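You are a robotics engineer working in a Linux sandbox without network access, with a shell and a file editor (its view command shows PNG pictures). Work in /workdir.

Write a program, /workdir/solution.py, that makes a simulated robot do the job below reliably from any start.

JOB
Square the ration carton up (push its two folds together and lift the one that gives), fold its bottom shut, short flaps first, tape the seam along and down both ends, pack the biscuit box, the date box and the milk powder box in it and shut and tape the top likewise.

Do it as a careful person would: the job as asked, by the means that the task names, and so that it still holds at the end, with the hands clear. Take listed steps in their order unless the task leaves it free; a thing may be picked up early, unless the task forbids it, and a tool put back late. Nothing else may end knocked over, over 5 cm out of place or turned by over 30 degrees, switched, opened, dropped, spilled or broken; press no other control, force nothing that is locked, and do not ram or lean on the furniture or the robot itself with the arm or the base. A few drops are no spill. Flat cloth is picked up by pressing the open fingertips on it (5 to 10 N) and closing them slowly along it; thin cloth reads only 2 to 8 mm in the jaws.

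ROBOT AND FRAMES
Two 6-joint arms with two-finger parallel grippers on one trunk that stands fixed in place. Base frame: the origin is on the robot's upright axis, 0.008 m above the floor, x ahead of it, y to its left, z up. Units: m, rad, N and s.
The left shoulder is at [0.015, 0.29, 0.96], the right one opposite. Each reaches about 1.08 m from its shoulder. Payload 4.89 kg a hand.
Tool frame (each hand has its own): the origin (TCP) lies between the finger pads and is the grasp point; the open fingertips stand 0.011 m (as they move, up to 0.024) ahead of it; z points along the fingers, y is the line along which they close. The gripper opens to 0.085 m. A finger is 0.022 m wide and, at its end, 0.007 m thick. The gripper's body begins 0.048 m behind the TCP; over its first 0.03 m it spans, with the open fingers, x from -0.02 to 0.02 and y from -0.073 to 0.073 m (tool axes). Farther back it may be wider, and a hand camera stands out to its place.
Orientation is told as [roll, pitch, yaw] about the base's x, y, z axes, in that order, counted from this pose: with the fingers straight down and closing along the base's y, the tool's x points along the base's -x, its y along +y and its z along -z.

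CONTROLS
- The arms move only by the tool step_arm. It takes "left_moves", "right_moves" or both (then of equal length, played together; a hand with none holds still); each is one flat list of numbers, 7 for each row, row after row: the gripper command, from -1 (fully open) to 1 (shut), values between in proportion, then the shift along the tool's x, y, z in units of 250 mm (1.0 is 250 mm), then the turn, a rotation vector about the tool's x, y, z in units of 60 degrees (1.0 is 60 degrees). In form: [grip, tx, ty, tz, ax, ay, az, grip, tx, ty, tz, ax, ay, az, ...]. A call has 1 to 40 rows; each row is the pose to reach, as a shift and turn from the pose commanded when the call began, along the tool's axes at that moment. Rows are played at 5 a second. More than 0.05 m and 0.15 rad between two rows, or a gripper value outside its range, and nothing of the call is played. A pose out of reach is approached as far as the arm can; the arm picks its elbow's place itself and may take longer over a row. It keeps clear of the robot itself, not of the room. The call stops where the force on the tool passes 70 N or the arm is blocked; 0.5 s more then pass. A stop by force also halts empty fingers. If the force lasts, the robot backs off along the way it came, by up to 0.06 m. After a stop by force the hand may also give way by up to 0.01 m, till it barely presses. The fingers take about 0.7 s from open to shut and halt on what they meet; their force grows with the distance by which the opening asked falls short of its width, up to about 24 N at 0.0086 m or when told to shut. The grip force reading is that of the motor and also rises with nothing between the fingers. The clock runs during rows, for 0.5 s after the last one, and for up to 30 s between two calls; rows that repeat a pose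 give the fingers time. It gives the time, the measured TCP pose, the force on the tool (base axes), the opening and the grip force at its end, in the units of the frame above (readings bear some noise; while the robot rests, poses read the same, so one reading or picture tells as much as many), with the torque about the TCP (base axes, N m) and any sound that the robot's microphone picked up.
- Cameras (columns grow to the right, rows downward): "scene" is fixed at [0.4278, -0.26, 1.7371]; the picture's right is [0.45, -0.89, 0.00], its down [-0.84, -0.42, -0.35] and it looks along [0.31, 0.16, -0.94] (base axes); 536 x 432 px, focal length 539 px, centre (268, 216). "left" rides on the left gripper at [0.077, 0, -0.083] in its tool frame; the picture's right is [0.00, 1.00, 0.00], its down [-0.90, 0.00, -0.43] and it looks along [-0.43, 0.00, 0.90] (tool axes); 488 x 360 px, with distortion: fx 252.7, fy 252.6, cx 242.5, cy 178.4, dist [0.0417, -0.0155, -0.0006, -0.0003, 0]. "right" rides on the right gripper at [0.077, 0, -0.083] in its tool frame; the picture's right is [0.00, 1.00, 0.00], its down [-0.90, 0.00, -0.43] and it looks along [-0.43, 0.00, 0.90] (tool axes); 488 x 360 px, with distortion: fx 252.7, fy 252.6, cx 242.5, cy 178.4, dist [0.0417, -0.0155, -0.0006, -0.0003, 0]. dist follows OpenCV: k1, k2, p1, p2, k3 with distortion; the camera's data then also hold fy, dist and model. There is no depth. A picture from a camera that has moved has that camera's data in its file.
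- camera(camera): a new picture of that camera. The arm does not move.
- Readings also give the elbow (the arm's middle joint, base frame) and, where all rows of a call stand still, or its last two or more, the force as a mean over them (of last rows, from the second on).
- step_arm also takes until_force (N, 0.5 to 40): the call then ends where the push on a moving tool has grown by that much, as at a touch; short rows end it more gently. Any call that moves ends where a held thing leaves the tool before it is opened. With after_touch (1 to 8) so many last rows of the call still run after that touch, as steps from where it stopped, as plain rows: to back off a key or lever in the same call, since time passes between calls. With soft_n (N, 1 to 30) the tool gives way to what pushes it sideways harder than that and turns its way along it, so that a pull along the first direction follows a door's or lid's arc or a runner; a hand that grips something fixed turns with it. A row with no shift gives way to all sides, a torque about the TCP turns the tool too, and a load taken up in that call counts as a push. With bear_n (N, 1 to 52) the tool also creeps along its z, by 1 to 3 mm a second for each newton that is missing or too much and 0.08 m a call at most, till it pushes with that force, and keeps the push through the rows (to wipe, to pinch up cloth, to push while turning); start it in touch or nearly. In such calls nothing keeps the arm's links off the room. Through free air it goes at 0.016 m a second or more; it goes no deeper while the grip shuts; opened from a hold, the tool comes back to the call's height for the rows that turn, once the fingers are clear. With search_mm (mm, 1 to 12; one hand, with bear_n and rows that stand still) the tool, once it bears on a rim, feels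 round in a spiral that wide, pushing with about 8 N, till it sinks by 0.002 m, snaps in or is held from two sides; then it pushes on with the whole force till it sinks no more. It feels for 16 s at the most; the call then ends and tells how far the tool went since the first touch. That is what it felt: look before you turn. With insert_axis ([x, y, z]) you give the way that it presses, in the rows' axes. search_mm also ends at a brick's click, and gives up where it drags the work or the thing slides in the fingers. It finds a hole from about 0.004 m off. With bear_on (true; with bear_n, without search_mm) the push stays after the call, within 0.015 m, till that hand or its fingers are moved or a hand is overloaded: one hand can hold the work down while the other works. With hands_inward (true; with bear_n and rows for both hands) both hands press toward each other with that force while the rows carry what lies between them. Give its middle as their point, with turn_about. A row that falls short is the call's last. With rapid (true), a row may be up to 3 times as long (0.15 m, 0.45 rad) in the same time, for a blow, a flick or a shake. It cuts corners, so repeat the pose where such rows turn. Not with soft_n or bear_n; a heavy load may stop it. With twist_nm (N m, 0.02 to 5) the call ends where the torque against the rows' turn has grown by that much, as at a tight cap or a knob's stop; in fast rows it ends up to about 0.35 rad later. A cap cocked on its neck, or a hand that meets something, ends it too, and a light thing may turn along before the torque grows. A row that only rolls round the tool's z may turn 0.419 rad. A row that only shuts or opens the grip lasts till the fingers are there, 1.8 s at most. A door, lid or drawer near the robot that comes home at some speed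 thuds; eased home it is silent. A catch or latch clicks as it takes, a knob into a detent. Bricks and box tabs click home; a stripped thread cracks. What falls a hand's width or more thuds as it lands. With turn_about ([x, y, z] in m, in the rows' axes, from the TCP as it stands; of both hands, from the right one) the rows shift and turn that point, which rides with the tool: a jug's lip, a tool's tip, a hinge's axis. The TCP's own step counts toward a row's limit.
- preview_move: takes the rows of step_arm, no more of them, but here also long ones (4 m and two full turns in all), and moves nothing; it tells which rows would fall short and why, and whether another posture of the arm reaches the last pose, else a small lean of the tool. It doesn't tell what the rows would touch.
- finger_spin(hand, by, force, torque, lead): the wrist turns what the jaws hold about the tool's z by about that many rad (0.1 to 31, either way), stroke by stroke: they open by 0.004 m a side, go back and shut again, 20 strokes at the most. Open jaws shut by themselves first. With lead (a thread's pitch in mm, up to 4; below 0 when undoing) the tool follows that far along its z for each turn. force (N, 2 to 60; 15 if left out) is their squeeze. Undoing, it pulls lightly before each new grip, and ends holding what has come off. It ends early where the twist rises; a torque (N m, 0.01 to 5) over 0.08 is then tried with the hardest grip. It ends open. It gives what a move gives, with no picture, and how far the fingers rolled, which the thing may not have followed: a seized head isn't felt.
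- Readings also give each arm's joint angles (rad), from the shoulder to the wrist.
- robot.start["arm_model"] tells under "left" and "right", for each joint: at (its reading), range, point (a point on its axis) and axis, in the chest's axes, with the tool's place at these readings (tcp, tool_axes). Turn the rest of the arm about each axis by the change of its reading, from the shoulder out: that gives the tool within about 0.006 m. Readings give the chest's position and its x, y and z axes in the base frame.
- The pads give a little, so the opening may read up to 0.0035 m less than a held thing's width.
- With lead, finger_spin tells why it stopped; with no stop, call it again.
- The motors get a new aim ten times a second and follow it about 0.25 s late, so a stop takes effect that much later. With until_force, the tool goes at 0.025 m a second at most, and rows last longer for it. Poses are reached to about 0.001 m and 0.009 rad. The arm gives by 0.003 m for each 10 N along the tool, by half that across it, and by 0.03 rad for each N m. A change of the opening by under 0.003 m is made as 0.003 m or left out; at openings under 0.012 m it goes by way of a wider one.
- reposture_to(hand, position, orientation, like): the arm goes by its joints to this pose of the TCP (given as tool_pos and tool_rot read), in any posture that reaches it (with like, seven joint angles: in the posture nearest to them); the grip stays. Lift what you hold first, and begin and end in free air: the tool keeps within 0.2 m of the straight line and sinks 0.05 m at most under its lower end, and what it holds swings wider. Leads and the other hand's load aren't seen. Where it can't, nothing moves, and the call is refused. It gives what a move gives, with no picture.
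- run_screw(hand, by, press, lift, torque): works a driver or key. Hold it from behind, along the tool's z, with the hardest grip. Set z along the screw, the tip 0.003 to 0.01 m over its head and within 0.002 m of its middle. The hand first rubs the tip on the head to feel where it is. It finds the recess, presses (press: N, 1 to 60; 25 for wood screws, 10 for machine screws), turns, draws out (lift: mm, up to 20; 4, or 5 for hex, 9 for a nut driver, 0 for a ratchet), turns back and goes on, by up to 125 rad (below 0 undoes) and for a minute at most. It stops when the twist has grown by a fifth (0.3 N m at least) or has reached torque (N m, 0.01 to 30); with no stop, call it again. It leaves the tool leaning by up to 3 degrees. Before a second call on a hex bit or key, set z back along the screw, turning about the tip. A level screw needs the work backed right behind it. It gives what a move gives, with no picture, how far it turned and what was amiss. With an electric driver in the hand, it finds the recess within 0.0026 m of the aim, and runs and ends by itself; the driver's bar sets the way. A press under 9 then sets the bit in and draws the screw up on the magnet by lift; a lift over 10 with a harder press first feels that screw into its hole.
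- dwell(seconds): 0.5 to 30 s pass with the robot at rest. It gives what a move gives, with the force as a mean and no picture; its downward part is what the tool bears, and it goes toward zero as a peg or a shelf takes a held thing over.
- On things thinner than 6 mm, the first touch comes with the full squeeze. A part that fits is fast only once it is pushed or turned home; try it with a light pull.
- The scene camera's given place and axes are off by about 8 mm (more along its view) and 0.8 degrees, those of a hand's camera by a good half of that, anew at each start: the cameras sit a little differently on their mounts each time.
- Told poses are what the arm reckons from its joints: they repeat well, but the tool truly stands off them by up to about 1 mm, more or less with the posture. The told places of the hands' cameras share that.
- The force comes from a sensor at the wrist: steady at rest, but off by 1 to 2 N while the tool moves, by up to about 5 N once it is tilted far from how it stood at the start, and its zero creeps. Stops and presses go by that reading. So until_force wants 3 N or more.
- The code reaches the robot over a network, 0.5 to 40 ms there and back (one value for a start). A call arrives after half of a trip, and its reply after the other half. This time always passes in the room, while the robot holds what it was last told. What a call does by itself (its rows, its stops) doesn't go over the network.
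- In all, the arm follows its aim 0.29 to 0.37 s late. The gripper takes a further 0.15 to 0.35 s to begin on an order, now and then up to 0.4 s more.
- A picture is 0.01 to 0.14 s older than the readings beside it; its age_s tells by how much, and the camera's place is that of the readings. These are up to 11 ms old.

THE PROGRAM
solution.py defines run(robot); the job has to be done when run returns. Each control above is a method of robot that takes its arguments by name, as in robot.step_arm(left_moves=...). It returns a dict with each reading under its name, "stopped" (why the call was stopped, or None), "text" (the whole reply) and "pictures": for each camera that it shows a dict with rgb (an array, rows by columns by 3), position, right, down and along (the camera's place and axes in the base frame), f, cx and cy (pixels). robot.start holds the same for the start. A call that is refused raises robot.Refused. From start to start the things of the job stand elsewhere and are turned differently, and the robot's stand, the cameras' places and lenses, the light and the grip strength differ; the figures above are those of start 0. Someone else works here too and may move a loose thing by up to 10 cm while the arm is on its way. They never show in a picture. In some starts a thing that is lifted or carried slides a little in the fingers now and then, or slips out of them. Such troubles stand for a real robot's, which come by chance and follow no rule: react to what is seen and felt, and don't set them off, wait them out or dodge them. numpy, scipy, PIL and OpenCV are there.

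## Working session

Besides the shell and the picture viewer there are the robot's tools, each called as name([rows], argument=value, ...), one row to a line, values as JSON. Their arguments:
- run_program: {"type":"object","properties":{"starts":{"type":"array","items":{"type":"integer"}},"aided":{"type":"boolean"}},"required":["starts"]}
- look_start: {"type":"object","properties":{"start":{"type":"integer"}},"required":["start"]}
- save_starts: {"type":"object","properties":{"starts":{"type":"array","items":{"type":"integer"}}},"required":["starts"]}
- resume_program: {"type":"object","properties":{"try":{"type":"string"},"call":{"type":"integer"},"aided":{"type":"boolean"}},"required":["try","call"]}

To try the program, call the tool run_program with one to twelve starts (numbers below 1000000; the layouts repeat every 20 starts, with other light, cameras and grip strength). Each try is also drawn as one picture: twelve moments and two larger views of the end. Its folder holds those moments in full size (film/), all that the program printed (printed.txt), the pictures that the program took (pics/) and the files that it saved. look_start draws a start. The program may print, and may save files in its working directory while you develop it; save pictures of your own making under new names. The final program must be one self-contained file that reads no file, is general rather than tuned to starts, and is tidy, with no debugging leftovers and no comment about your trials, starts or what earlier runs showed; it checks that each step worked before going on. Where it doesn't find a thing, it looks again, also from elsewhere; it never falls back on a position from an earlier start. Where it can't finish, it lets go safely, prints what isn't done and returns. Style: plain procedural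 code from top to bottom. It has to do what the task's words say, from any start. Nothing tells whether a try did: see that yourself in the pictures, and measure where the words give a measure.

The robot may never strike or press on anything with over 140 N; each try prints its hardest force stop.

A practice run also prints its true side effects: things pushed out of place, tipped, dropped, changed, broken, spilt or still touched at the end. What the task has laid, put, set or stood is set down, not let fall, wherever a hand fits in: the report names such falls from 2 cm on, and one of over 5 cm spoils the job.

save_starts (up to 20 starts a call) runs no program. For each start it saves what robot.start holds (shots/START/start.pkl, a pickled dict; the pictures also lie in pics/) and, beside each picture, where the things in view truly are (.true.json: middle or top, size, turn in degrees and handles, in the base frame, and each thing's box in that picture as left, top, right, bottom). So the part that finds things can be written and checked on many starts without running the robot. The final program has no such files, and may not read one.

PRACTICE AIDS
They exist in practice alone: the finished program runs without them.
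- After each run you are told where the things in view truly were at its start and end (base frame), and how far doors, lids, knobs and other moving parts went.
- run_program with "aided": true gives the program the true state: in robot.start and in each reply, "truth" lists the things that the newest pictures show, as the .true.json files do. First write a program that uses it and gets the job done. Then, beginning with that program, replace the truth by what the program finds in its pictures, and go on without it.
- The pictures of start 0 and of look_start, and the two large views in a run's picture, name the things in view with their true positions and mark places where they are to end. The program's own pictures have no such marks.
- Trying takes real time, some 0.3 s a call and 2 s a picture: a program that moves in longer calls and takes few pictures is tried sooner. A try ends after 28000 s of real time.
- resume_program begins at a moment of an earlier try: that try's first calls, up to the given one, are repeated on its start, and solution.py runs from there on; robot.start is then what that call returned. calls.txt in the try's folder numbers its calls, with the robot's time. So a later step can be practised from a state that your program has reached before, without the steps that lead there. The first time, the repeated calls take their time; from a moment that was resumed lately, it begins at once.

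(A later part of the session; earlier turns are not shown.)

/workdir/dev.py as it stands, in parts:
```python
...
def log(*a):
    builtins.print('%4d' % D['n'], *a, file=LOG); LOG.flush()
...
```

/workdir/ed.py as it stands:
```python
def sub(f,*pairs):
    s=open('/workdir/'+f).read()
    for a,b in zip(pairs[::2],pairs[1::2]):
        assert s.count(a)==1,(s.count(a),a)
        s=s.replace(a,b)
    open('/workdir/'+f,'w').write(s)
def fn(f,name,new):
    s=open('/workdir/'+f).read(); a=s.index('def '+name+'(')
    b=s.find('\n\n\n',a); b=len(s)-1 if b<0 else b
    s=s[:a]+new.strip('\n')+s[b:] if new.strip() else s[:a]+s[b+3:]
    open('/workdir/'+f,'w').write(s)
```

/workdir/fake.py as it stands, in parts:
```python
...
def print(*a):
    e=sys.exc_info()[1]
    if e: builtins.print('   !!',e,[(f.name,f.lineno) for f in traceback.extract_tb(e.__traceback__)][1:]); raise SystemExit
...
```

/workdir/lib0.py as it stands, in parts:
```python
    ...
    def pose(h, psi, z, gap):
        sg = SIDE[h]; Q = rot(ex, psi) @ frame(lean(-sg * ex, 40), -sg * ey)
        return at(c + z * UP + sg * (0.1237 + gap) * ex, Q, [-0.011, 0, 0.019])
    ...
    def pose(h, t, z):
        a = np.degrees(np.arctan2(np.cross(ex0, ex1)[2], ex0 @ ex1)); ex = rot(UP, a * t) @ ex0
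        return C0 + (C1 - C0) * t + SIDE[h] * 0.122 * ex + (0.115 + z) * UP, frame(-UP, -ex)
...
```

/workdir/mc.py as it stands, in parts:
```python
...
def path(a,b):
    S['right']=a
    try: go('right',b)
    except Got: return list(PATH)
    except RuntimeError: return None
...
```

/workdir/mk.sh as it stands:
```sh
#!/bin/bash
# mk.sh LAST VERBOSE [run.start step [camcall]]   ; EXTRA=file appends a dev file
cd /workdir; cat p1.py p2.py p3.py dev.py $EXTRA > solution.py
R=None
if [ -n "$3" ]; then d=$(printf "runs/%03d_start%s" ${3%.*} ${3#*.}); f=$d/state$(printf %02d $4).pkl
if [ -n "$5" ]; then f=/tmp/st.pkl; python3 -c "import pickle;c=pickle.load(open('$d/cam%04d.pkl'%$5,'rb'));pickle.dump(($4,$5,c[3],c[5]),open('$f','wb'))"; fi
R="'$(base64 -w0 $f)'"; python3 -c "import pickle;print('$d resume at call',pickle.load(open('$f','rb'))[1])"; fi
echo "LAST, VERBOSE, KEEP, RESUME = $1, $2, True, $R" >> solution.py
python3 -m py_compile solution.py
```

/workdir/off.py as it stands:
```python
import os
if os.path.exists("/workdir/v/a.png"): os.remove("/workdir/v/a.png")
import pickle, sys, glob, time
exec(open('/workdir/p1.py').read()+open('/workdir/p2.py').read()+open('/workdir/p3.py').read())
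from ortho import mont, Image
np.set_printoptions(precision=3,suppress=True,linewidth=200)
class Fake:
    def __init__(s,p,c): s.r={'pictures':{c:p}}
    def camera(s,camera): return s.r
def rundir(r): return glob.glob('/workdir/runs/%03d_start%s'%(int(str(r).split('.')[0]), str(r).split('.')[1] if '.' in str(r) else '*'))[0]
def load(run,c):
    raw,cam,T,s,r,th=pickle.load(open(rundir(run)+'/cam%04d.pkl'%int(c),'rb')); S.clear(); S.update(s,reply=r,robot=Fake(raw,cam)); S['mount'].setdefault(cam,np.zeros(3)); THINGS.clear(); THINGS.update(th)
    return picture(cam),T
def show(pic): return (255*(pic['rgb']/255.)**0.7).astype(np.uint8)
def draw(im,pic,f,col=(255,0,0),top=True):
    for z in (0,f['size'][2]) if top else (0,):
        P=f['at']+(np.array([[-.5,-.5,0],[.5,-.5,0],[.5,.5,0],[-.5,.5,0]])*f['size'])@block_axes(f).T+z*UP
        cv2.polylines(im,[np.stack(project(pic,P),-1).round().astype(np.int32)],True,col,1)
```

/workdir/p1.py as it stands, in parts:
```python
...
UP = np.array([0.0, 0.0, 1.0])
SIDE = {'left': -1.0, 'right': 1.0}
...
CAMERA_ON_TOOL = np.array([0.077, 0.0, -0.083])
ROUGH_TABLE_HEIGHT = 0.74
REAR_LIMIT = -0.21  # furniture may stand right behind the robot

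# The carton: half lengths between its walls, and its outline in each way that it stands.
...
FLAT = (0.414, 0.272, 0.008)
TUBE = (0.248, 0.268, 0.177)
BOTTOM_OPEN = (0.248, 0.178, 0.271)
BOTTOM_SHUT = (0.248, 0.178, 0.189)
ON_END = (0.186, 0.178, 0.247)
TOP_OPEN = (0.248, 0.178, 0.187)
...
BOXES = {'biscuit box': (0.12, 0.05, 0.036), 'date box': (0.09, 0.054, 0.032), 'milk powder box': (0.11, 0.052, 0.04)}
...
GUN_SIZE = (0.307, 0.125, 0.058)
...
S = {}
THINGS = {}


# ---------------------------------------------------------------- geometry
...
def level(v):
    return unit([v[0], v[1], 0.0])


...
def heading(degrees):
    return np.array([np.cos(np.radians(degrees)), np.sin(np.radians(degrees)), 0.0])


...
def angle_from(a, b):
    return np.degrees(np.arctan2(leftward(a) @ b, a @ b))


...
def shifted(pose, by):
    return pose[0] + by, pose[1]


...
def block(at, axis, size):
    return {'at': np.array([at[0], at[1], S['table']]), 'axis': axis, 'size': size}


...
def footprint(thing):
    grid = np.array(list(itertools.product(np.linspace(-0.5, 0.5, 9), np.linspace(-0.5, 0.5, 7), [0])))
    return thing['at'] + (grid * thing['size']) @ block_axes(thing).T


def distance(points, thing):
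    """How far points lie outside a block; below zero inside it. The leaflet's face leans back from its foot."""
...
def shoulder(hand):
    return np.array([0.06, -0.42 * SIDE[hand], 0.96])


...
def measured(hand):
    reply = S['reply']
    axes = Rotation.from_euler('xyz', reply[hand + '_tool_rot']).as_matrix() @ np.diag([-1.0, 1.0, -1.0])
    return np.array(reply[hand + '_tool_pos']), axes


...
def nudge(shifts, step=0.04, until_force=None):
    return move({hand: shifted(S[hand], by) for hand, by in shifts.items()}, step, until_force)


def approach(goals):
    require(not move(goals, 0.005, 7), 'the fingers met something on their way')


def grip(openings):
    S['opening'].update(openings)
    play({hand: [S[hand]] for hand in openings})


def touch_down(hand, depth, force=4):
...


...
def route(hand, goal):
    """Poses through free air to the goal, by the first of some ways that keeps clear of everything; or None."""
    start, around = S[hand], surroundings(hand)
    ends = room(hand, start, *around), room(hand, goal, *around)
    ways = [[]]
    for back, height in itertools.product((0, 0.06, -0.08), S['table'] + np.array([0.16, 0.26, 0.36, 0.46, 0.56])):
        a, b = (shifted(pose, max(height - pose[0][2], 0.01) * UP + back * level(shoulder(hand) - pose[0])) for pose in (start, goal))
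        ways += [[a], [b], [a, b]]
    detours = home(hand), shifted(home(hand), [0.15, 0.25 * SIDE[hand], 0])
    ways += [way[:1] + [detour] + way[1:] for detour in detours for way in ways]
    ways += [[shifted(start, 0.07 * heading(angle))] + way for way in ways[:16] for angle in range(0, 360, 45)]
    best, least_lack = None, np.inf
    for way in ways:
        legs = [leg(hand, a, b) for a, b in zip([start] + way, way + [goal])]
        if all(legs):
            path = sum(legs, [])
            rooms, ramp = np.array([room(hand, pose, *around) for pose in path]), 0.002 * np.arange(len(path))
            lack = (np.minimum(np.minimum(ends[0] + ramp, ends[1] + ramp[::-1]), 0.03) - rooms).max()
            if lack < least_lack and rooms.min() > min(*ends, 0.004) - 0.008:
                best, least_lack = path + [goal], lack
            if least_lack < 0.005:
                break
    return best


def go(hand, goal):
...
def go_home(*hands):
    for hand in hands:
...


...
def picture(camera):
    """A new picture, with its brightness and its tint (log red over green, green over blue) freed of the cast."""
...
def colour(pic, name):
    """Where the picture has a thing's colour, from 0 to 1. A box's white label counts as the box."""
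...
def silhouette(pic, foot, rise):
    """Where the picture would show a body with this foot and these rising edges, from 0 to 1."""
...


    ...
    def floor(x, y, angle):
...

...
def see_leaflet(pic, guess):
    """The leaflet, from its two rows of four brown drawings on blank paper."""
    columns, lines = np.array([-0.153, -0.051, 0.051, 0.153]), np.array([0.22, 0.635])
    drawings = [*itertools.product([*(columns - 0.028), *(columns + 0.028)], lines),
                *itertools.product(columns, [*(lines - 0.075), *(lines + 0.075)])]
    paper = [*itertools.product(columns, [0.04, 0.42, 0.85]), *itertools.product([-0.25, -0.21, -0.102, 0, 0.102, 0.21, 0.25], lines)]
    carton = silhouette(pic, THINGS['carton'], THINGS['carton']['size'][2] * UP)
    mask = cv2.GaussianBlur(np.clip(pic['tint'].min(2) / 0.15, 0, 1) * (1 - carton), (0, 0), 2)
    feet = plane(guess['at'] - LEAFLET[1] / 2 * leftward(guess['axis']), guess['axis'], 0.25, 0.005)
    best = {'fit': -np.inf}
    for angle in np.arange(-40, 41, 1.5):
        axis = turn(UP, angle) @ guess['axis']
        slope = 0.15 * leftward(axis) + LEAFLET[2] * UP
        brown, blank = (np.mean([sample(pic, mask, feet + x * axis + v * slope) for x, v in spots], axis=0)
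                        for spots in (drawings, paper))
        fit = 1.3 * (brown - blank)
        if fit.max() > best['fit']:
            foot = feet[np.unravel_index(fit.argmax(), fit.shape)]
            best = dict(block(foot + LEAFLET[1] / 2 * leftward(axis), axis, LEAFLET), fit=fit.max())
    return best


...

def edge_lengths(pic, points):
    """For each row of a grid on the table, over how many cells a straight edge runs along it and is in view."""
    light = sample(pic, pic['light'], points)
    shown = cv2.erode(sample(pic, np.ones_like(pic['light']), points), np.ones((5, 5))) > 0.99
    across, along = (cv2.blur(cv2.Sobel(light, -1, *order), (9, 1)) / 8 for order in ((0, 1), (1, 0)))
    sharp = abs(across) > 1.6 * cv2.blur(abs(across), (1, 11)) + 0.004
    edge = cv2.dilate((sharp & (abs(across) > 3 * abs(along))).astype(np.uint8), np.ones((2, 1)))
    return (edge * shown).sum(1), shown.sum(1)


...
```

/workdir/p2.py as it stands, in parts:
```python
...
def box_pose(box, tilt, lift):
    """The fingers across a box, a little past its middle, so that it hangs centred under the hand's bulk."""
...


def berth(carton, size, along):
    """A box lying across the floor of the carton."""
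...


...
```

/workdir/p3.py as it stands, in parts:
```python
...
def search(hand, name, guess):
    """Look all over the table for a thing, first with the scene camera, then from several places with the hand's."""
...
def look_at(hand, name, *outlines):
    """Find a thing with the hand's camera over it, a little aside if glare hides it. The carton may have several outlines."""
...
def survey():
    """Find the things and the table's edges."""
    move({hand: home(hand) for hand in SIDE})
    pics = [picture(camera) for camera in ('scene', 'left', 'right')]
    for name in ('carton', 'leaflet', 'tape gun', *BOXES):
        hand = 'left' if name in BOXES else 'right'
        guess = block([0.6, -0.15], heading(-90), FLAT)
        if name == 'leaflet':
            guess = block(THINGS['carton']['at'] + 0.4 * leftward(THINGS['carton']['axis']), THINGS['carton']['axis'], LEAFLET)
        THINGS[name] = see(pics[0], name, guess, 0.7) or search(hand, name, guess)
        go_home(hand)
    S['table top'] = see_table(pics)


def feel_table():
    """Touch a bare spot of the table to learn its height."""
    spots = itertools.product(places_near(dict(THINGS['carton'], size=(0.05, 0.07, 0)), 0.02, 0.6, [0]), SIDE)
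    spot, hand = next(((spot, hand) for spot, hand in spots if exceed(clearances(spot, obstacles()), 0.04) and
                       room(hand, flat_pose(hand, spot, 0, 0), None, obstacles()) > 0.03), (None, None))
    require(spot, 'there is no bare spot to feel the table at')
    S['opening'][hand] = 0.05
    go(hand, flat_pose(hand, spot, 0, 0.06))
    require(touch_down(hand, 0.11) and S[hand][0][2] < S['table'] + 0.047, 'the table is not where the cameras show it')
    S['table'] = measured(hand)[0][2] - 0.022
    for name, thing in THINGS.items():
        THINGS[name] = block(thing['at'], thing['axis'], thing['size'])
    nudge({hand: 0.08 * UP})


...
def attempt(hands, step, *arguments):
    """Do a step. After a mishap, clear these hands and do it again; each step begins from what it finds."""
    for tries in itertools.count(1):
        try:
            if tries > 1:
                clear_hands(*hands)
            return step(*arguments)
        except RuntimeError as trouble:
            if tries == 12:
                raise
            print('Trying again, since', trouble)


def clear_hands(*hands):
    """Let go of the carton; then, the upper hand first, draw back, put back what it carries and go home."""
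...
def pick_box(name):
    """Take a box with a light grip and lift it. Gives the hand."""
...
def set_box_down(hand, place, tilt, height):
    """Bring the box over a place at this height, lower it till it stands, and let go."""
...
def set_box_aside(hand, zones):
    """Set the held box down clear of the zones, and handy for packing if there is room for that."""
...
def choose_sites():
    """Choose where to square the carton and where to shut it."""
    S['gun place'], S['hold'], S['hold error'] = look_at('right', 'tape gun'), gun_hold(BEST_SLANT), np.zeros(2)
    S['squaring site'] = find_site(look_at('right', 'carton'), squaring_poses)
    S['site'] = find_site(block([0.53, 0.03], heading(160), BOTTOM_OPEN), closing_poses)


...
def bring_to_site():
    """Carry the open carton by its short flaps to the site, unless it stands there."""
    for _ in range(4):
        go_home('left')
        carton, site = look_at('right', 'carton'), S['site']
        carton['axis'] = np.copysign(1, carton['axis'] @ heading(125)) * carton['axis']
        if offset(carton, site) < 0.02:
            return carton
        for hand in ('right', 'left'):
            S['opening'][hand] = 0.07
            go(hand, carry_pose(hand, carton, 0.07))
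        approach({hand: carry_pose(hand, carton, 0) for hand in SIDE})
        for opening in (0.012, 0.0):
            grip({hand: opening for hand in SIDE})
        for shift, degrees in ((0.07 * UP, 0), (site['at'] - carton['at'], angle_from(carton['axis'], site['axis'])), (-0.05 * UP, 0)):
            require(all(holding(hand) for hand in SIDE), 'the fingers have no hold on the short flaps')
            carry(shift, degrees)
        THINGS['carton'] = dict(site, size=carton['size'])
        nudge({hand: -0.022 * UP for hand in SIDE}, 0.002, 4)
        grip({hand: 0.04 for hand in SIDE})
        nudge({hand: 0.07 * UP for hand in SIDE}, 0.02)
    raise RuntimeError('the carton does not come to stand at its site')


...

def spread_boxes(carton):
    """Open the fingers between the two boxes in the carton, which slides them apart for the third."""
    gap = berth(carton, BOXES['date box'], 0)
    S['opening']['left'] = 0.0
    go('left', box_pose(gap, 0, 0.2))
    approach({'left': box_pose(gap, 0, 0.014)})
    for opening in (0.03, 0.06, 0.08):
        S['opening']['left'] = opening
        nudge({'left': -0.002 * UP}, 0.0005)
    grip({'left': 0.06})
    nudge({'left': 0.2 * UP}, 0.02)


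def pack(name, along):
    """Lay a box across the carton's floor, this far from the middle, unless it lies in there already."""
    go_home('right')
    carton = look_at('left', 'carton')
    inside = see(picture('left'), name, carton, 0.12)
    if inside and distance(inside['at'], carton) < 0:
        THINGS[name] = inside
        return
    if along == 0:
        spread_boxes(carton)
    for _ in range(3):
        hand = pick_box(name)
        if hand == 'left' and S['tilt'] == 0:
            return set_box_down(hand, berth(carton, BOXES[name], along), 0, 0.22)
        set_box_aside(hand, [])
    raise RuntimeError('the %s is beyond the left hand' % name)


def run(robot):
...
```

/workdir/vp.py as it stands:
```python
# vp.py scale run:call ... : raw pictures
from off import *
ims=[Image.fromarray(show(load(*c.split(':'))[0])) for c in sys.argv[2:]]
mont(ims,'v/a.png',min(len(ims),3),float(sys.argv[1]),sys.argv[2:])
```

View /workdir/v/a.png

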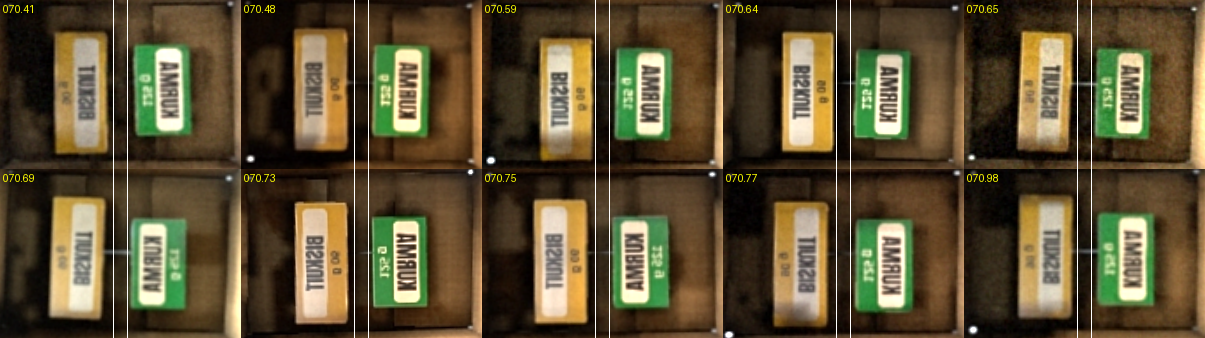

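```bash
cd /workdir; cat x_drop.py; cat fake.py; cat > e.py <<'E'
from ed import *
sub('p1.py',
'''ROUGH_TABLE_HEIGHT = 0.74
REAR_LIMIT = -0.21  # furniture may stand right behind the robot
''','''USUAL_TABLE_HEIGHT = 0.74  # serves for the first look, until the table has been felt
WORKSPACE_MIDDLE = (0.6, -0.15)  # the middle of the area that is searched for things
BETWEEN_THE_HANDS = (0.53, 0.03)  # where the two arms work together best
REAR_LIMIT = -0.21  # furniture may stand right behind the robot
''',
'''def edge_lengths(''','''def see_packed(pic, name, carton):
    """Whether a box's colour shows on the carton's floor. The brown walls redden what is yellow in there."""
    a, b = cv2.split(cv2.GaussianBlur(pic['tint'], (0, 0), 1.5))
    mask = (b > 0.42) & (b > 2 * abs(a)) if name == 'biscuit box' else colour(pic, name)
    return mask[silhouette(pic, carton, 0.04 * UP) > 0.5].mean() > 0.008


def edge_lengths(''',
'''S = {}
THINGS = {}
''','''S = {}  # the robot, its last reply, the hands' poses and loads, and what has been measured so far
THINGS = {}  # the things on the table by name, as last seen or set down
''')
sub('p3.py',
"block([0.6, -0.15], heading(-90), FLAT)","block(WORKSPACE_MIDDLE, heading(-90), FLAT)",
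"block([0.53, 0.03], heading(160)","block(BETWEEN_THE_HANDS, heading(160)",
"'the table is not where the cameras show it'","'the fingers did not come down on the table'",
"except RuntimeError as trouble:\n            if tries","except (RuntimeError, S['robot'].Refused) as trouble:\n            if tries")
fn('p3.py','spread_boxes','''
def spread_boxes(carton):
    """Feel for the gap between the two boxes in the carton and open the fingers in it, to make room for the third."""
    gaps = [berth(carton, BOXES['date box'], along) for along in (-0.001, -0.007, 0.005)]
    S['opening']['left'] = 0.0
    go('left', box_pose(gaps[0], 0, 0.2))
    for gap in gaps:
        approach({'left': box_pose(gap, 0, 0.05)})
        if not touch_down('left', 0.036):
            for opening in (0.03, 0.06, 0.08):
                S['opening']['left'] = opening
                nudge({'left': -0.002 * UP}, 0.0005)
            grip({'left': 0.06})
            break
        nudge({'left': 0.015 * UP}, 0.005)
    nudge({'left': 0.2 * UP}, 0.02)
''')
fn('p3.py','pack','''
def pack(name, along):
    """Lay a box across the carton's floor, this far from the middle, and see that it lies in there."""
    for _ in range(4):
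        go_home('right')
        carton = look_at('left', 'carton')
        if see_packed(picture('left'), name, carton):
            THINGS[name] = berth(carton, BOXES[name], along)
            return
        if along == 0:
            spread_boxes(carton)
        hand = pick_box(name)
        if hand == 'left' and S['tilt'] == 0:
            set_box_down(hand, berth(carton, BOXES[name], along), 0, 0.22)
        else:
            set_box_aside(hand, [])
    raise RuntimeError('the %s does not come to lie in the carton' % name)
''')
fn('p3.py','run','''
# ---------------------------------------------------------------- the job

def do_job(undone):
    """The job in its order. Each part is struck off the list once it is done."""
    attempt(SIDE, survey)
    attempt(SIDE, feel_table)
    attempt(SIDE, calibrate, 'left')
    attempt(SIDE, calibrate, 'right')
    attempt(SIDE, survey)
    attempt(SIDE, choose_sites)
    attempt(SIDE, square_up)
    undone.remove('squaring the carton up')

    attempt(SIDE, tip_carton, TUBE, BOTTOM_OPEN)
    attempt(SIDE, shut_flaps)
    attempt(['right'], tape_seam)
    undone.remove('shutting and taping the bottom')

    attempt(SIDE, put_gun_back, 0.15)
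    attempt(SIDE, tip_carton, BOTTOM_SHUT, ON_END)
    attempt(SIDE, tip_carton, ON_END, TOP_OPEN)
    attempt(SIDE, bring_to_site)
    for name, along in zip(BOXES, (-0.04, 0.04, 0)):
        attempt(SIDE, pack, name, along)
        undone.remove('packing the ' + name)

    attempt(SIDE, shut_flaps)
    attempt(['right'], tape_seam)
    undone.remove('shutting and taping the top')
    attempt(SIDE, put_gun_back, 0.04)


def run(robot):
    S.update(robot=robot, reply=robot.start, table=USUAL_TABLE_HEIGHT, heard=collections.Counter(), doubted=np.zeros(3))
    S.update(cast={}, mount=dict.fromkeys(['scene', *SIDE], np.zeros(3)))
    S.update(zero={}, opening=dict.fromkeys(SIDE, 0.085), load=dict.fromkeys(SIDE), left=measured('left'), right=measured('right'))
    undone = ['squaring the carton up', 'shutting and taping the bottom', *('packing the ' + name for name in BOXES),
              'shutting and taping the top', 'putting the tape gun back']
    try:
        do_job(undone)
        print('The carton is packed and taped.')
    except (RuntimeError, robot.Refused) as trouble:
        print('Stopped, since %s. Not done: %s.' % (trouble, ', '.join(undone)))
    finally:
        with contextlib.suppress(RuntimeError, robot.Refused):
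            clear_hands(*SIDE)
''')
E
python3 e.py; cat p1.py p2.py p3.py > /tmp/all.py; python3 -m py_compile /tmp/all.py; awk 'length>130{print FILENAME": "FNR": "length}' p1.py p2.py p3.py; python3 - <<'E'
import re
s=open('/tmp/all.py').read()
for n in re.findall(r'^def (\w+)',s,re.M)+re.findall(r'\b[A-Z][A-Z_]{2,}\b',s):
    if len(re.findall(r'\b'+n+r'\b',s))<2: print('unused',n)
E
```

```text
_play = play
def play(paths, until_force=None):
    if 'drop' not in D or list(paths) != ['right']: return _play(paths, until_force)
    g = D.pop('drop'); P = paths['right']
    def over(p):
        c = on_held_gun(GUN_MIDDLE * [1, 1, 0], p, S['hold']); c[2] = S['table']
        return distance(c, S['table top']) < -0.1 and min(distance(c, t) for t in obstacles()) > 0.14
    ok = [i for i, p in enumerate(P) if over(p)] or [int(np.argmin([p[0][2] for p in P]))]
    i = g.choice(ok); _play({'right': P[:i + 1]})
    log('DROP', i, len(P), S['right'][0], 'up in gun', (S['right'][1] @ S['hold'][1].T)[2])
    S['load']['right'] = None; S['opening']['right'] = g.choice([0.023, 0.026, 0.04])
    _play({'right': P[i:i + 3] + [P[min(i + 2, len(P) - 1)]] * 3}); grip({'right': 0.085})
    raise RuntimeError('dropped')
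def ends():
    g = np.random.default_rng(SEED); c = THINGS['carton']
    for k in range(COUNT):
        def out():
            fetch_gun()
            if k % 2 == 0: D['drop'] = g
            try:
                go('right', tape_pose(c, -0.149, 0.05, -26))
                move({'right': tape_pose(c, -0.149, 0.06, -5)}); move({'right': tape_pose(c, 0.159, 0.06, 20)})
                D['drop'] = g; set_gun_down()
            except RuntimeError as e:
                D.pop('drop', None); log('   ', e)
        clear_hands(*SIDE)
        _attempt(SIDE, out)
        clear_hands(*SIDE)
        _attempt(SIDE, put_gun_back, 0.04)
        log('RECOVERED', k)
SEED, COUNT = 3, 10
# kinematic dry run: python3 fake.py layout[:seed]... ; a run id like 42.13 uses its survey pictures
import pickle, sys, time, traceback, inspect
exec(open('p1.py').read()+open('p2.py').read()+open('p3.py').read())
np.set_printoptions(precision=3,suppress=True,linewidth=200)
class Refused(Exception): pass
W={}
def where():
    return '/'.join('%s:%d'%(f.name,f.lineno) for f in traceback.extract_stack() if f.filename=='<string>' and f.name not in ('run','attempt','play','move','nudge','approach','go_home'))
def note(k,v,lim):
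    if v<lim and v<W.get(k,(9,))[0]: W[k]=(round(float(v),3),where())
class Robot:
    Refused=Refused
    def __init__(s): s.P={h:home(h) for h in SIDE}; s.t=0; s.start=s.reply()
    def reply(s):
        r={'stopped':None,'text':'heard: rip, rip, snap','time_s':s.t}
        for h in SIDE:
            r.update({h+'_tool_pos':s.P[h][0],h+'_tool_rot':Rotation.from_matrix(s.P[h][1]@np.diag([-1,1,-1.])).as_euler('xyz'),h+'_wrist_force':np.zeros(3),h+'_grip_width':0.022,h+'_gripper_force':5})
        return r
    def dwell(s,seconds): s.t+=seconds; return s.reply()
    def step_arm(s,until_force=None,**m):
        m={k[:-6]:np.reshape(v,(-1,7)) for k,v in m.items()}; P0=dict(s.P); s.t+=0.5
        for i in range(len(next(iter(m.values())))):
            s.t+=0.2
            for h,r in m.items():
                p=P0[h][0]+P0[h][1]@r[i,1:4]*0.25,P0[h][1]@Rotation.from_rotvec(r[i,4:]*np.radians(60)).as_matrix()
                if np.linalg.norm(p[0]-s.P[h][0])>0.05 or Rotation.from_matrix(p[1].T@s.P[h][1]).magnitude()>0.15 or abs(r[i,0])>1: raise Refused('row '+where())
                s.P[h]=p
            A={h:arm_balls(h,s.P[h],S['load'][h]) for h in SIDE}
            for h in m:
                q=joints(h,s.P[h]); note('reach '+h,-9 if q is None else np.minimum(q-JOINT_RANGE[:,0],JOINT_RANGE[:,1]-q).min(),0.02)
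                if q is None: continue
                a=A[h]
                for n in THINGS:
                    if n in S['load'].values(): continue
                    b=a if n=='leaflet' else a[:24] if n=='carton' else a[[*range(26),30]]+[0,0,0.017*(n=='tape gun'),0]
                    note(n,(distance(b[:,:3],THINGS[n])-b[:,3]).min(),0.005) if not (n=='carton' and 'pack' in where()) else 0
                note('back '+h+where().split(':')[0],(a[:,0]-a[:,3]).min(),-0.185)
                note('stand',(np.maximum(a[:,0]-0.18,a[:,2]-0.82)-a[:,3]).min(),0.005)
            if all(a is not None for a in A.values()): note('arms',arms_apart(A['left'][:31],A['right'][:31]),0.003)
        return s.reply()
def see(pic,name,guess,reach):
    t=THINGS.get(name) or T0[name]
    if name=='carton' and t['size']!=guess['size']: return None
    return dict(t,fit=0.8,heel=0)
picture=see_hold=lambda c:None
see_table=lambda p:TB
def press(ways,force,reach=0): nudge({h:w*0.008 for h,w in ways.items()},0.004) if 'lay_tape' not in where() or reach else 0
push=lambda w:9
_rq=require
def require(c,t): _rq(c or 'lie flat' in t,t)
def plan(name,zones):
    im=np.full((330,420,3),255,np.uint8); px=lambda P:np.stack([(0.85-P[...,1])/0.004,(1.3-P[...,0])/0.004],-1).round().astype(np.int32)
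    for f,col in [(S['table top'],(0,160,0))]+[(z,(255,0,0)) for z in zones]+[(t,(0,0,255)) for t in THINGS.values()]:
        cv2.polylines(im,[px(f['at']+(np.array([[-.5,-.5,0],[.5,-.5,0],[.5,.5,0],[-.5,.5,0]])*f['size'])@block_axes(f).T)],True,col,1)
    for h in SIDE: cv2.circle(im,tuple(map(int,px(shoulder(h)))),int(0.9/0.004),(150,150,150),1)
    cv2.imwrite('v/plan%s.png'%name,im)
_move=move
def move(g,step=0.04,until_force=None):
    _move(g,max(step,0.02),until_force); return until_force==6
def touch_down(h,d,force=4): nudge({h:-(0.06 if d==0.11 else 0.012)*UP}); return True
_fs=find_site
def find_site(*a):
    f=_fs(*a); SITES.setdefault(a[1].__name__[0],'%s %.0f m%.3f'%(f['at'][:2].round(2),angle_from(heading(0),f['axis']),min(site_gaps(f,a[1])))); return f
def see_walls(p,g): return g,WALLS.pop(0)
_pg=pick_gun
def pick_gun(g,grasp): 'gun' in SITES or pickle.dump(({k:v for k,v in S.items() if k!='robot'},THINGS),open('v/atgun%s.pkl'%arg,'wb')); SITES.setdefault('gun',[]).append('%s@%.2f'%(grasp,offset(g,S['gun place']))); _pg(g,grasp)
GO=[0]
_go=go
def go(h,goal):
    GO[0]+=1
    try: _go(h,goal)
    except RuntimeError:
        a=surroundings(h); builtins.print('   go',h,S[h][0],goal[0],joints(h,S[h]),joints(h,goal),room(h,S[h],*a),room(h,goal,*a),[leg(h,S[h],shifted(S[h],z*UP)) is not None for z in (0.05,0.1,0.2)]); raise
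_pb=park_box
def park_box(*a): SITES['parks']=SITES.get('parks',0)+1; plan(arg,a[1]); _pb(*a)
import builtins
def print(*a):
    e=sys.exc_info()[1]
    if e: builtins.print('   !!',e,[(f.name,f.lineno) for f in traceback.extract_tb(e.__traceback__)][1:]); raise SystemExit
for arg in sys.argv[1:]:
    s,_,seed=arg.partition(':'); S.clear(); W.clear(); SITES={}; WALLS=[23,80,90]; t0=time.time()
    T0,TB=pickle.load(open(f'v/things{s}.pkl','rb'))
    if 'tape gun' not in T0:
        import json,glob
        g=[t for f in glob.glob(f'shots/{s}/pics/*.true.json') for t in (lambda j:j if isinstance(j,list) else j['things'])(json.load(open(f))) if 'gun' in t['name']]
        T0['tape gun']=dict(at=np.array([*g[0]['centre'][:2],0.74]),axis=heading(g[0]['yaw']),size=GUN_SIZE) if g else dict(at=T0['carton']['at']+0.33*T0['carton']['axis'],axis=leftward(T0['carton']['axis']),size=GUN_SIZE)
    if seed:
        g=np.random.default_rng(int(seed)); sh=np.append(g.normal(0,0.008,2),0)
        for t in (*T0.values(),TB): t['at']=t['at']+sh+np.append(g.normal(0,0.005,2),0); t['axis']=turn(UP,g.normal(0,1))@t['axis']
    R=Robot()
    try: run(R)
    except SystemExit: pass
    builtins.print(arg,str(SITES).replace("'",'').replace('array',''),'t=%.0f cpu=%.0f'%(R.t,time.time()-t0),*['\n      %s %s'%kv for kv in W.items()],flush=True)
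p1.py: 372: 134
p1.py: 566: 134
p3.py: 492: 135
p3.py: 685: 131
unused TCP
unused INTER_LINEAR
unused MORPH_CLOSE
unused RETR_EXTERNAL
unused CHAIN_APPROX_SIMPLE
unused BORDER_CONSTANT
unused LINE_AA
```

```bash
cd /workdir; cat > e.py <<'E'
from ed import *
sub('p1.py',
"        a, b = (shifted(pose, max(height - pose[0][2], 0.01) * UP + back * level(shoulder(hand) - pose[0])) for pose in (start, goal))\n",
"        a, b = (shifted(pose, max(height - pose[0][2], 0.01) * UP + back * level(shoulder(hand) - pose[0]))\n                for pose in (start, goal))\n",
"[0.04, 0.42, 0.85]), *itertools","[0.04, 0.42, 0.85]),\n             *itertools")
sub('p3.py',
"        for shift, degrees in ((0.07 * UP, 0), (site['at'] - carton['at'], angle_from(carton['axis'], site['axis'])), (-0.05 * UP, 0)):\n",
"        across = site['at'] - carton['at'], angle_from(carton['axis'], site['axis'])\n        for shift, degrees in ((0.07 * UP, 0), across, (-0.05 * UP, 0)):\n",
"    S.update(cast={}, mount=dict.fromkeys(['scene', *SIDE], np.zeros(3)))\n    S.update(zero={}, opening",
"    S.update(cast={}, zero={}, mount=dict.fromkeys(['scene', *SIDE], np.zeros(3)))\n    S.update(opening")
E
python3 e.py; cat > x_box.py <<'E'
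_play = play; G = np.random.default_rng(SEED := 1); LEFT = {}
def play(paths, until_force=None):
    name = S['load']['left']
    if name not in BOXES or list(paths) != ['left'] or len(paths['left']) < 9 or until_force or LEFT.setdefault(name, 4) == 0: return _play(paths, until_force)
    LEFT[name] -= 1; P = paths['left']; i = int(G.integers(2, len(P)))
    _play({'left': P[:i + 1]})
    log('DROP', name, i, len(P), S['left'][0], 'from carton %.3f' % distance(S['left'][0] * [1, 1, 0] + S['table'] * UP, THINGS['carton']))
    S['load']['left'] = None; S['opening']['left'] += 0.007
    _play({'left': [P[i]] + P[i:i + 3]})
    raise RuntimeError('dropped')
E
EXTRA=x_box.py ./mk.sh 16 1 70.64 14
```

```text
runs/070_start64 resume at call 415
```

resume_program(try="070_start64", call=415)

```text
start 64: the program ran to its end; ended at 1156 s after 134 calls; force stops 0; side effects: ration dates was dropped, not set down; biscuit box was let fall 4 cm into its place; date box was let fall 23 cm into its place; picture: runs/071_start64/film.png
truly, at the start (base frame, m): biscuit box middle [0.472, 0.186, 0.75], turned 33.0 degrees; ration carton inside top [0.299, -0.043, 0.82], turned -84.0 degrees; date box middle [0.519, 0.054, 0.748], turned -174.0 degrees; milk powder box middle [0.625, 0.173, 0.752], turned -28.0 degrees; leaflet middle [0.779, -0.187, 0.864], turned -86.0 degrees; ration carton back top flap middle [0.454, -0.199, 0.743], turned to 0.0 degrees (shut 90.0, open 0.0); red tape gun middle [0.472, -0.533, 0.761], turned 16.0 degrees; ration carton back wall middle [0.36, -0.208, 0.743], turned to 178.0 degrees (shut 90.0, open 0.0); ration carton front top flap middle [0.437, -0.03, 0.733], turned to 0.0 degrees (shut 90.0, open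 0.0)
truly, at the end (base frame, m): ration carton middle [0.447, -0.065, 0.784], turned 144.0 degrees; biscuit box middle [0.459, 0.12, 0.937], turned -51.0 degrees; ration carton inside top [0.498, 0.005, 0.739], turned 144.0 degrees; date box middle [0.624, 0.084, 0.748], turned 140.0 degrees; milk powder box middle [0.585, 0.293, 0.752], turned -28.0 degrees; red tape gun middle [0.47, -0.528, 0.761], turned 25.0 degrees
truly, parts that move: ration carton back top flap turns from 90 (shut) to 0 (open) degrees: 0 at the start, 0 to 2.1 on the way, 0.2 at the end; ration carton back wall turns from 90 (shut) to 0 (open) degrees: 178 at the start, 49.8 to 178 on the way, 90.8 at the end; ration carton front top flap turns from 90 (shut) to 0 (open) degrees: 0 at the start, -1 to 0.6 on the way, -0.6 at the end; ration carton left top flap turns from 90 (shut) to 0 (open) degrees: 0 at the start, 0 to 0 on the way, -0 at the end; ration carton left wall turns from 90 (shut) to 0 (open) degrees: 2 at the start, 2 to 130.2 on the way, 89.2 at the end; ration carton back bottom flap turns from 90 (shut) to 0 (open) degrees: 0 at the start, 0 to 90.3 on the way, 90.1 at the end; ration carton front bottom flap turns from 90 (shut) to 0 (open) degrees: 0 at the start, 0 to 90.3 on the way, 90.1 at the end; ration carton left bottom flap turns from 90 (shut) to 0 (open) degrees: 0 at the start, 0 to 92.9 on the way, 89.8 at the end
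Trying again, since dropped
Trying again, since dropped
Trying again, since the date box is out of reach
Trying again, since the date box is out of reach
Trying again, since the date box is out of reach
Trying again, since the date box is out of reach
Trying again, since the date box is out of reach
Trying again, since the date box is out of reach
Trying again, since the date box is out of reach
Trying again, since the date box is out of reach
Trying again, since the date box is out of reach
Trying again, since the date box is out of reach
Stopped, since the date box is out of reach. Not done: packing the date box, packing the milk powder box, shutting and taping the top, putting the tape gun back.
```

```bash
cd /workdir; head -30 runs/071_start64/log.txt | cut -c1-150; cat > t30.py <<'E'
from off import *
for d in sorted(glob.glob('runs/0[4-7]*')):
    if not os.path.exists(d+'/log.txt'): continue
    log=open(d+'/log.txt').read(); r=d[5:8]+'.'+d.split('start')[1]
    for m in re.finditer(r'(\d+) PRINT Trying again, since the (.* box) slipped.*?\(\'(\w+)',log):
        try: load(r,int(m.group(1))+1)
        except Exception as e: continue
        b=THINGS[m.group(2)]; h=min(SIDE,key=lambda h:np.linalg.norm(S[h][0]-b['at'])); p=S[h][0]
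        print(r,m.group(2)[:4],m.group(3),'up %.2f moved %.2f carton %.2f'%(p[2]-S['table'],np.linalg.norm((p-b['at'])[:2]),distance(p*[1,1,0]+S['table']*UP-0.5*UP,THINGS['carton'])))
E
python3 t30.py
```

```text
 415 === step 14 pack t=911
 419 see carton [0.495 0.005]  143 h0.187 fit 0.67  
 422 see biscuit box [0.413 0.246]  31 h0.036 fit 0.83  tilt None
 424 see biscuit box [0.412 0.248]  32 h0.036 fit 0.80  tilt None
 427 grip {'left': np.float64(0.047)} [(0.0492, 5.1)]
 429 DROP biscuit box 16 32 [0.465 0.12  0.989] from carton -0.015
 430 PRINT Trying again, since dropped [('pack', 1522), ('set_box_down', 1039), ('go', 395), ('play', 1692)] [[-0.6, 1.0, 0.3], [0.2, 0.6, 0.1]]
 432 grip {'left': 0.066} [(0.066, 0.0)]
 435 see carton [0.496 0.006]  142 h0.187 fit 0.59  
 436 === step 15 pack t=957
 438 see carton [0.498 0.004]  144 h0.187 fit 0.62  
 442 see date box [0.774 0.13 ]  6 h0.032 fit 0.83  tilt None
 444 see date box [0.77  0.131]  5 h0.032 fit 0.83  tilt None
 447 grip {'left': np.float64(0.051)} [(0.054, 5.7)]
 449 DROP date box 15 28 [0.627 0.075 0.987] from carton 0.044
 450    ['heard: thud'] [-0.4, 1.0, 0.1]
 450 PRINT Trying again, since dropped [('pack', 1522), ('set_box_down', 1039), ('go', 395), ('play', 1692)] [[0.0, 1.2, 0.9], [-0.4, 1.0, 0.1]]
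 452 grip {'left': 0.0704} [(0.0704, 0.1)]
 456 see carton [0.5   0.003]  143 h0.187 fit 0.61  
 460 see date box [0.63  0.086]  -40 h0.032 fit 0.78  tilt None
 462 see date box [0.625 0.084]  -39 h0.032 fit 0.82  tilt None
 462 PRINT Trying again, since the date box is out of reach [('pack', 1520), ('pick_box', 1019), ('require', 234)] [[0.5, 0.9, 0.0], [-0.7, 0.8, 0.7]]
 467 see carton [0.501 0.003]  142 h0.187 fit 0.58  
 470 see date box [0.625 0.084]  -40 h0.032 fit 0.82  tilt None
 470 PRINT Trying again, since the date box is out of reach [('pack', 1520), ('pick_box', 1019), ('require', 234)] [[-0.1, 0.9, 1.1], [-0.6, 0.2, 0.4]
 475 see carton [0.501 0.002]  144 h0.187 fit 0.59  
 478 see date box [0.625 0.084]  -40 h0.032 fit 0.82  tilt None
 478 PRINT Trying again, since the date box is out of reach [('pack', 1520), ('pick_box', 1019), ('require', 234)] [[0.6, 1.0, 0.4], [0.1, 1.2, 1.2]]
 483 see carton [0.501 0.   ]  143 h0.187 fit 0.58  
 487 see date box [0.625 0.084]  -40 h0.032 fit 0.82  tilt None
042.0 bisc park_box up 0.13 moved 0.13 carton 0.20
042.5 bisc pack up 0.26 moved 0.03 carton 0.12
043.0 milk pack up 0.21 moved 0.01 carton 0.23
049.7 bisc pack up 0.21 moved 0.01 carton 0.11
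049.7 milk pack up 0.26 moved 0.22 carton -0.01
050.2 date pack up 0.19 moved 0.01 carton 0.24
052.14 date pack up 0.20 moved 0.01 carton 0.13
056.20 date park_box up 0.06 moved 0.24 carton 0.31
056.37 milk park_box up 0.09 moved 0.01 carton 0.23
056.39 bisc pack up 0.25 moved 0.01 carton 0.12
056.39 bisc pack up 0.26 moved 0.05 carton 0.06
056.39 date pack up 0.08 moved 0.01 carton 0.13
070.48 milk pack up 0.26 moved 0.01 carton 0.17
070.59 date pack up 0.08 moved 0.01 carton 0.13
070.59 date pack up 0.26 moved 0.05 carton 0.07
070.65 milk park_box up 0.09 moved 0.01 carton 0.19
070.65 milk park_box up 0.09 moved 0.10 carton 0.24
070.69 date park_box up 0.08 moved 0.01 carton 0.11
070.69 bisc park_box up 0.09 moved 0.33 carton 0.29
070.73 milk park_box up 0.09 moved 0.01 carton 0.28
070.73 date park_box up 0.16 moved 0.04 carton 0.12
070.75 bisc pack up 0.09 moved 0.01 carton 0.22
070.75 bisc pack up 0.09 moved 0.01 carton 0.22
```

```bash
cd /workdir; printf 'def run(robot):\n    robot.dwell(seconds=2)\n    robot.step_arm(left_moves=[-1,0,0,0,0,0,0])\n    robot.dwell(seconds=2)\n' > solution.py
```

```text
(no output)
```

resume_program(try="070_start48", call=462)

```text
start 48: the program ran to its end; ended at 1141 s after 3 calls; force stops 0; side effects: ration milk was dropped, not set down; milk powder box was let fall 13 cm into its place; picture: runs/072_start48/film.png
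truly, at the start (base frame, m): ration carton middle [0.582, -0.187, 0.738], turned -78.0 degrees; biscuit box middle [0.5, 0.028, 0.755], turned -14.0 degrees; ration carton inside top [0.539, -0.196, 0.825], turned -78.0 degrees; date box middle [0.443, 0.165, 0.753], turned -122.0 degrees; milk powder box middle [0.61, 0.197, 0.757], turned -108.0 degrees; ration carton back top flap middle [0.708, -0.334, 0.748], turned to 0.0 degrees (shut 90.0, open 0.0); ration carton back wall middle [0.616, -0.353, 0.748], turned to 178.0 degrees (shut 90.0, open 0.0); leaflet middle [0.865, -0.297, 0.869], turned -86.0 degrees; ration carton back bottom flap middle [0.524, -0.372, 0.748], turned to 0.0 degrees (shut 90.0, open 0.0); ration carton front top flap middle [0.674, -0.168, 0.738], turned to 0.0 degrees (shut 90.0, open 0.0); ration carton left top flap middle [0.663, -0.134, 0.745], turned to 0.0 degrees (shut 90.0, open 0.0); ration carton left wall middle [0.575, -0.152, 0.745], turned to 2.0 degrees (shut 90.0, open 0.0); ration carton front bottom flap middle [0.49, -0.206, 0.738], turned to 0.0 degrees (shut 90.0, open 0.0); ration carton left bottom flap middle [0.487, -0.17, 0.745], turned to 0.0 degrees (shut 90.0, open 0.0); red tape gun middle [0.722, -0.601, 0.766], turned 6.0 degrees
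truly, at the end (base frame, m): ration carton middle [0.497, -0.062, 0.789], turned 161.0 degrees; biscuit box middle [0.599, -0.012, 0.762], turned -102.0 degrees; ration carton inside top [0.525, 0.02, 0.744], turned 161.0 degrees; date box middle [0.451, 0.041, 0.76], turned 63.0 degrees; milk powder box middle [0.563, 0.287, 0.757], turned -98.0 degrees; ration carton back top flap middle [0.557, 0.1, 0.883], turned to 1.3 degrees (shut 90.0, open 0.0); ration carton back wall middle [0.558, 0.101, 0.789], turned to 88.6 degrees (shut 90.0, open 0.0); ration carton right top flap middle [0.412, 0.059, 0.879], turned to 0.1 degrees (shut 90.0, open 0.0); ration carton right wall middle [0.412, 0.059, 0.789], turned to 91.4 degrees (shut 90.0, open 0.0); ration carton left top flap middle [0.643, -0.021, 0.879], turned to 0.0 degrees (shut 90.0, open 0.0); ration carton back bottom flap middle [0.544, 0.06, 0.738], turned to 90.1 degrees (shut 90.0, open 0.0); ration carton right bottom flap middle [0.453, 0.044, 0.742], turned to 89.8 degrees (shut 90.0, open 0.0); ration carton front top flap middle [0.497, -0.062, 0.883], turned to 0.1 degrees (shut 90.0, open 0.0); ration carton left wall middle [0.643, -0.021, 0.789], turned to 91.4 degrees (shut 90.0, open 0.0); ration carton left bottom flap middle [0.602, -0.005, 0.742], turned to 89.8 degrees (shut 90.0, open 0.0); ration carton front bottom flap middle [0.511, -0.021, 0.738], turned to 90.1 degrees (shut 90.0, open 0.0)
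truly, parts that move: ration carton back top flap turns from 90 (shut) to 0 (open) degrees: 0 at the start, 0 to 2 on the way, 1.3 at the end; ration carton back wall turns from 90 (shut) to 0 (open) degrees: 178 at the start, 47.9 to 178 on the way, 88.6 at the end; ration carton back bottom flap turns from 90 (shut) to 0 (open) degrees: 0 at the start, 0 to 90.3 on the way, 90.1 at the end; ration carton front top flap turns from 90 (shut) to 0 (open) degrees: 0 at the start, -0.7 to 0.9 on the way, 0.1 at the end; ration carton left top flap turns from 90 (shut) to 0 (open) degrees: 0 at the start, 0 to 0 on the way, 0 at the end; ration carton left wall turns from 90 (shut) to 0 (open) degrees: 2 at the start, 2 to 132.1 on the way, 91.4 at the end; ration carton front bottom flap turns from 90 (shut) to 0 (open) degrees: 0 at the start, 0 to 90.3 on the way, 90.1 at the end; ration carton left bottom flap turns from 90 (shut) to 0 (open) degrees: 0 at the start, 0 to 93.1 on the way, 89.8 at the end
```

```bash
cd /workdir; python3 vp.py 0.9 71.64:436 71.64:462
```

```text
(no output)
```

View /workdir/v/a.png

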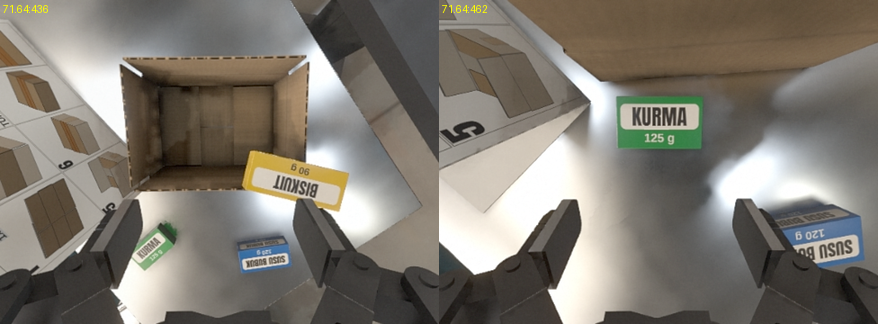

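```bash
cd /workdir; cat > t31.py <<'E'
from off import *
for d in sorted(glob.glob('runs/0[4-7]*')):
    if not os.path.exists(d+'/log.txt'): continue
    log=open(d+'/log.txt').read(); r=d[5:8]+'.'+d.split('start')[1]
    for m in re.finditer(r'(\d+) PRINT Trying again, since the (tape gun) slipped.*?\(\'(\w+)',log):
        try: load(r,int(m.group(1))+1)
        except Exception as e: continue
        b=THINGS[m.group(2)]; p=S['right'][0]
        n=re.search(r'see tape gun \[(.*?)\] (\S*) (\S+)',log[m.end():])
        if n:
            g=block([float(x) for x in n.group(1).split()],heading(float(n.group(3)) if n.group(3)[0]!='h' else float(n.group(2))),GUN_SIZE); P=footprint(g)
            e='%s off %.2f edge %.2f carton %.2f leaflet %.2f'%(n.group(2),np.linalg.norm(g['at']-b['at']),-distance(g['at'],S['table top']),distance(P,THINGS['carton']).min(),distance(P,THINGS['leaflet']).min())
        print(r,m.group(3),'up %.2f moved %.2f'%(p[2]-S['table'],np.linalg.norm((p-b['at'])[:2])),n and e,'OK' if 'packed and taped' in log else re.findall('Stopped, since (.*?)\.',log))
E
python3 t31.py 2>/dev/null
```

```text
049.7 tape_seam up 0.26 moved 0.04 5 off 0.05 edge 0.25 carton 0.35 leaflet 0.05 ['the milk powder box is beyond the left hand']
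052.10 tape_seam up 0.37 moved 0.08 -48 off 0.11 edge 0.32 carton 0.24 leaflet 0.07 ['the fingers met something on their way']
052.12 tape_seam up 0.27 moved 0.02 159 off 0.04 edge 0.16 carton 0.45 leaflet 0.31 ['the tape gun cannot be made out from above']
052.13 tape_seam up 0.11 moved 0.05 11 off 0.02 edge 0.20 carton 0.43 leaflet 0.20 OK
052.9 tape_seam up 0.12 moved 0.05 143 off 0.04 edge 0.26 carton 0.30 leaflet 0.12 ['the tape gun cannot be made out from above']
053.10 put_gun_back up 0.26 moved 0.17 heel0 off 0.12 edge 0.27 carton 0.34 leaflet 0.09 OK
054.10 put_gun_back up 0.07 moved 0.05 heel0 off 0.00 edge 0.26 carton 0.42 leaflet 0.11 OK
055.10 out up 0.11 moved 0.05 heel0 off 0.01 edge 0.27 carton 0.40 leaflet 0.10 ['the tape gun is out of reach']
055.10 put_gun_back up 0.12 moved 0.04 heel90 off 0.02 edge 0.22 carton 0.42 leaflet 0.14 ['the tape gun is out of reach']
055.10 put_gun_back up 0.14 moved 0.04 heel180 off 0.07 edge 0.14 carton 0.39 leaflet 0.23 ['the tape gun is out of reach']
056.20 tape_seam up 0.11 moved 0.05 heel0 off 0.00 edge 0.22 carton 0.48 leaflet 0.15 ['the tape gun is out of reach']
056.20 tape_seam up 0.33 moved 0.40 heel0 off 0.36 edge 0.26 carton 0.20 leaflet -0.01 ['the tape gun is out of reach']
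056.37 tape_seam up 0.33 moved 0.64 heel0 off 0.57 edge 0.14 carton 0.14 leaflet -0.09 ['the tape gun is out of reach']
062.25 tape_seam up 0.44 moved 0.22 heel0 off 0.19 edge 0.24 carton 0.14 leaflet 0.02 ['no clear way for the right hand']
062.25 tape_seam up 0.25 moved 0.18 heel180 off 0.38 edge 0.14 carton 0.07 leaflet -0.09 ['no clear way for the right hand']
062.25 tape_seam up 0.36 moved 0.25 heel0 off 0.32 edge 0.20 carton 0.00 leaflet -0.01 ['no clear way for the right hand']
064.42 tape_seam up 0.13 moved 0.05 heel0 off 0.02 edge 0.21 carton 0.38 leaflet 0.08 OK
066.49 tape_seam up 0.10 moved 0.05 heel90 off 0.07 edge 0.24 carton 0.44 leaflet 0.12 ['no clear way for the right hand']
066.49 tape_seam up 0.42 moved 0.02 heel180 off 0.04 edge 0.20 carton 0.50 leaflet 0.14 ['no clear way for the right hand']
066.55 tape_seam up 0.26 moved 0.05 heel0 off 0.09 edge 0.23 carton 0.38 leaflet 0.17 ['stopped in row 11 (left hand): the arm was blocked; the commanded pose is now the measured one']
066.56 tape_seam up 0.10 moved 0.05 heel0 off 0.02 edge 0.19 carton 0.37 leaflet 0.17 OK
066.56 tape_seam up 0.27 moved 0.03 heel0 off 0.11 edge 0.15 carton 0.52 leaflet 0.32 OK
066.56 tape_seam up 0.27 moved 0.08 heel0 off 0.18 edge 0.00 carton 0.57 leaflet 0.43 OK
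066.78 clear_hands up 0.07 moved 0.05 heel0 off 0.02 edge 0.22 carton 0.27 leaflet 0.14 ['the tape does not take']
066.78 tape_seam up 0.29 moved 0.10 heel0 off 0.19 edge 0.26 carton 0.18 leaflet 0.01 ['the tape does not take']
066.78 clear_hands up 0.29 moved 0.24 heel0 off 0.11 edge 0.27 carton 0.22 leaflet 0.11 ['the tape does not take']
066.78 clear_hands up 0.31 moved 0.18 heel0 off 0.06 edge 0.26 carton 0.23 leaflet 0.13 ['the tape does not take']
069.49 put_gun_back up 0.11 moved 0.06 heel180 off 0.07 edge 0.15 carton 0.30 leaflet 0.24 ['the tape gun is nowhere to be seen']
070.64 tape_seam up 0.28 moved 0.08 heel0 off 0.10 edge 0.32 carton 0.21 leaflet 0.07 OK
070.64 put_gun_back up 0.23 moved 0.08 heel0 off 0.09 edge 0.24 carton 0.29 leaflet 0.08 OK
070.77 put_gun_back up 0.10 moved 0.05 heel0 off 0.05 edge 0.21 carton 0.47 leaflet 0.18 OK
070.77 tape_seam up 0.19 moved 0.05 heel0 off 0.04 edge 0.19 carton 0.53 leaflet 0.24 OK
```

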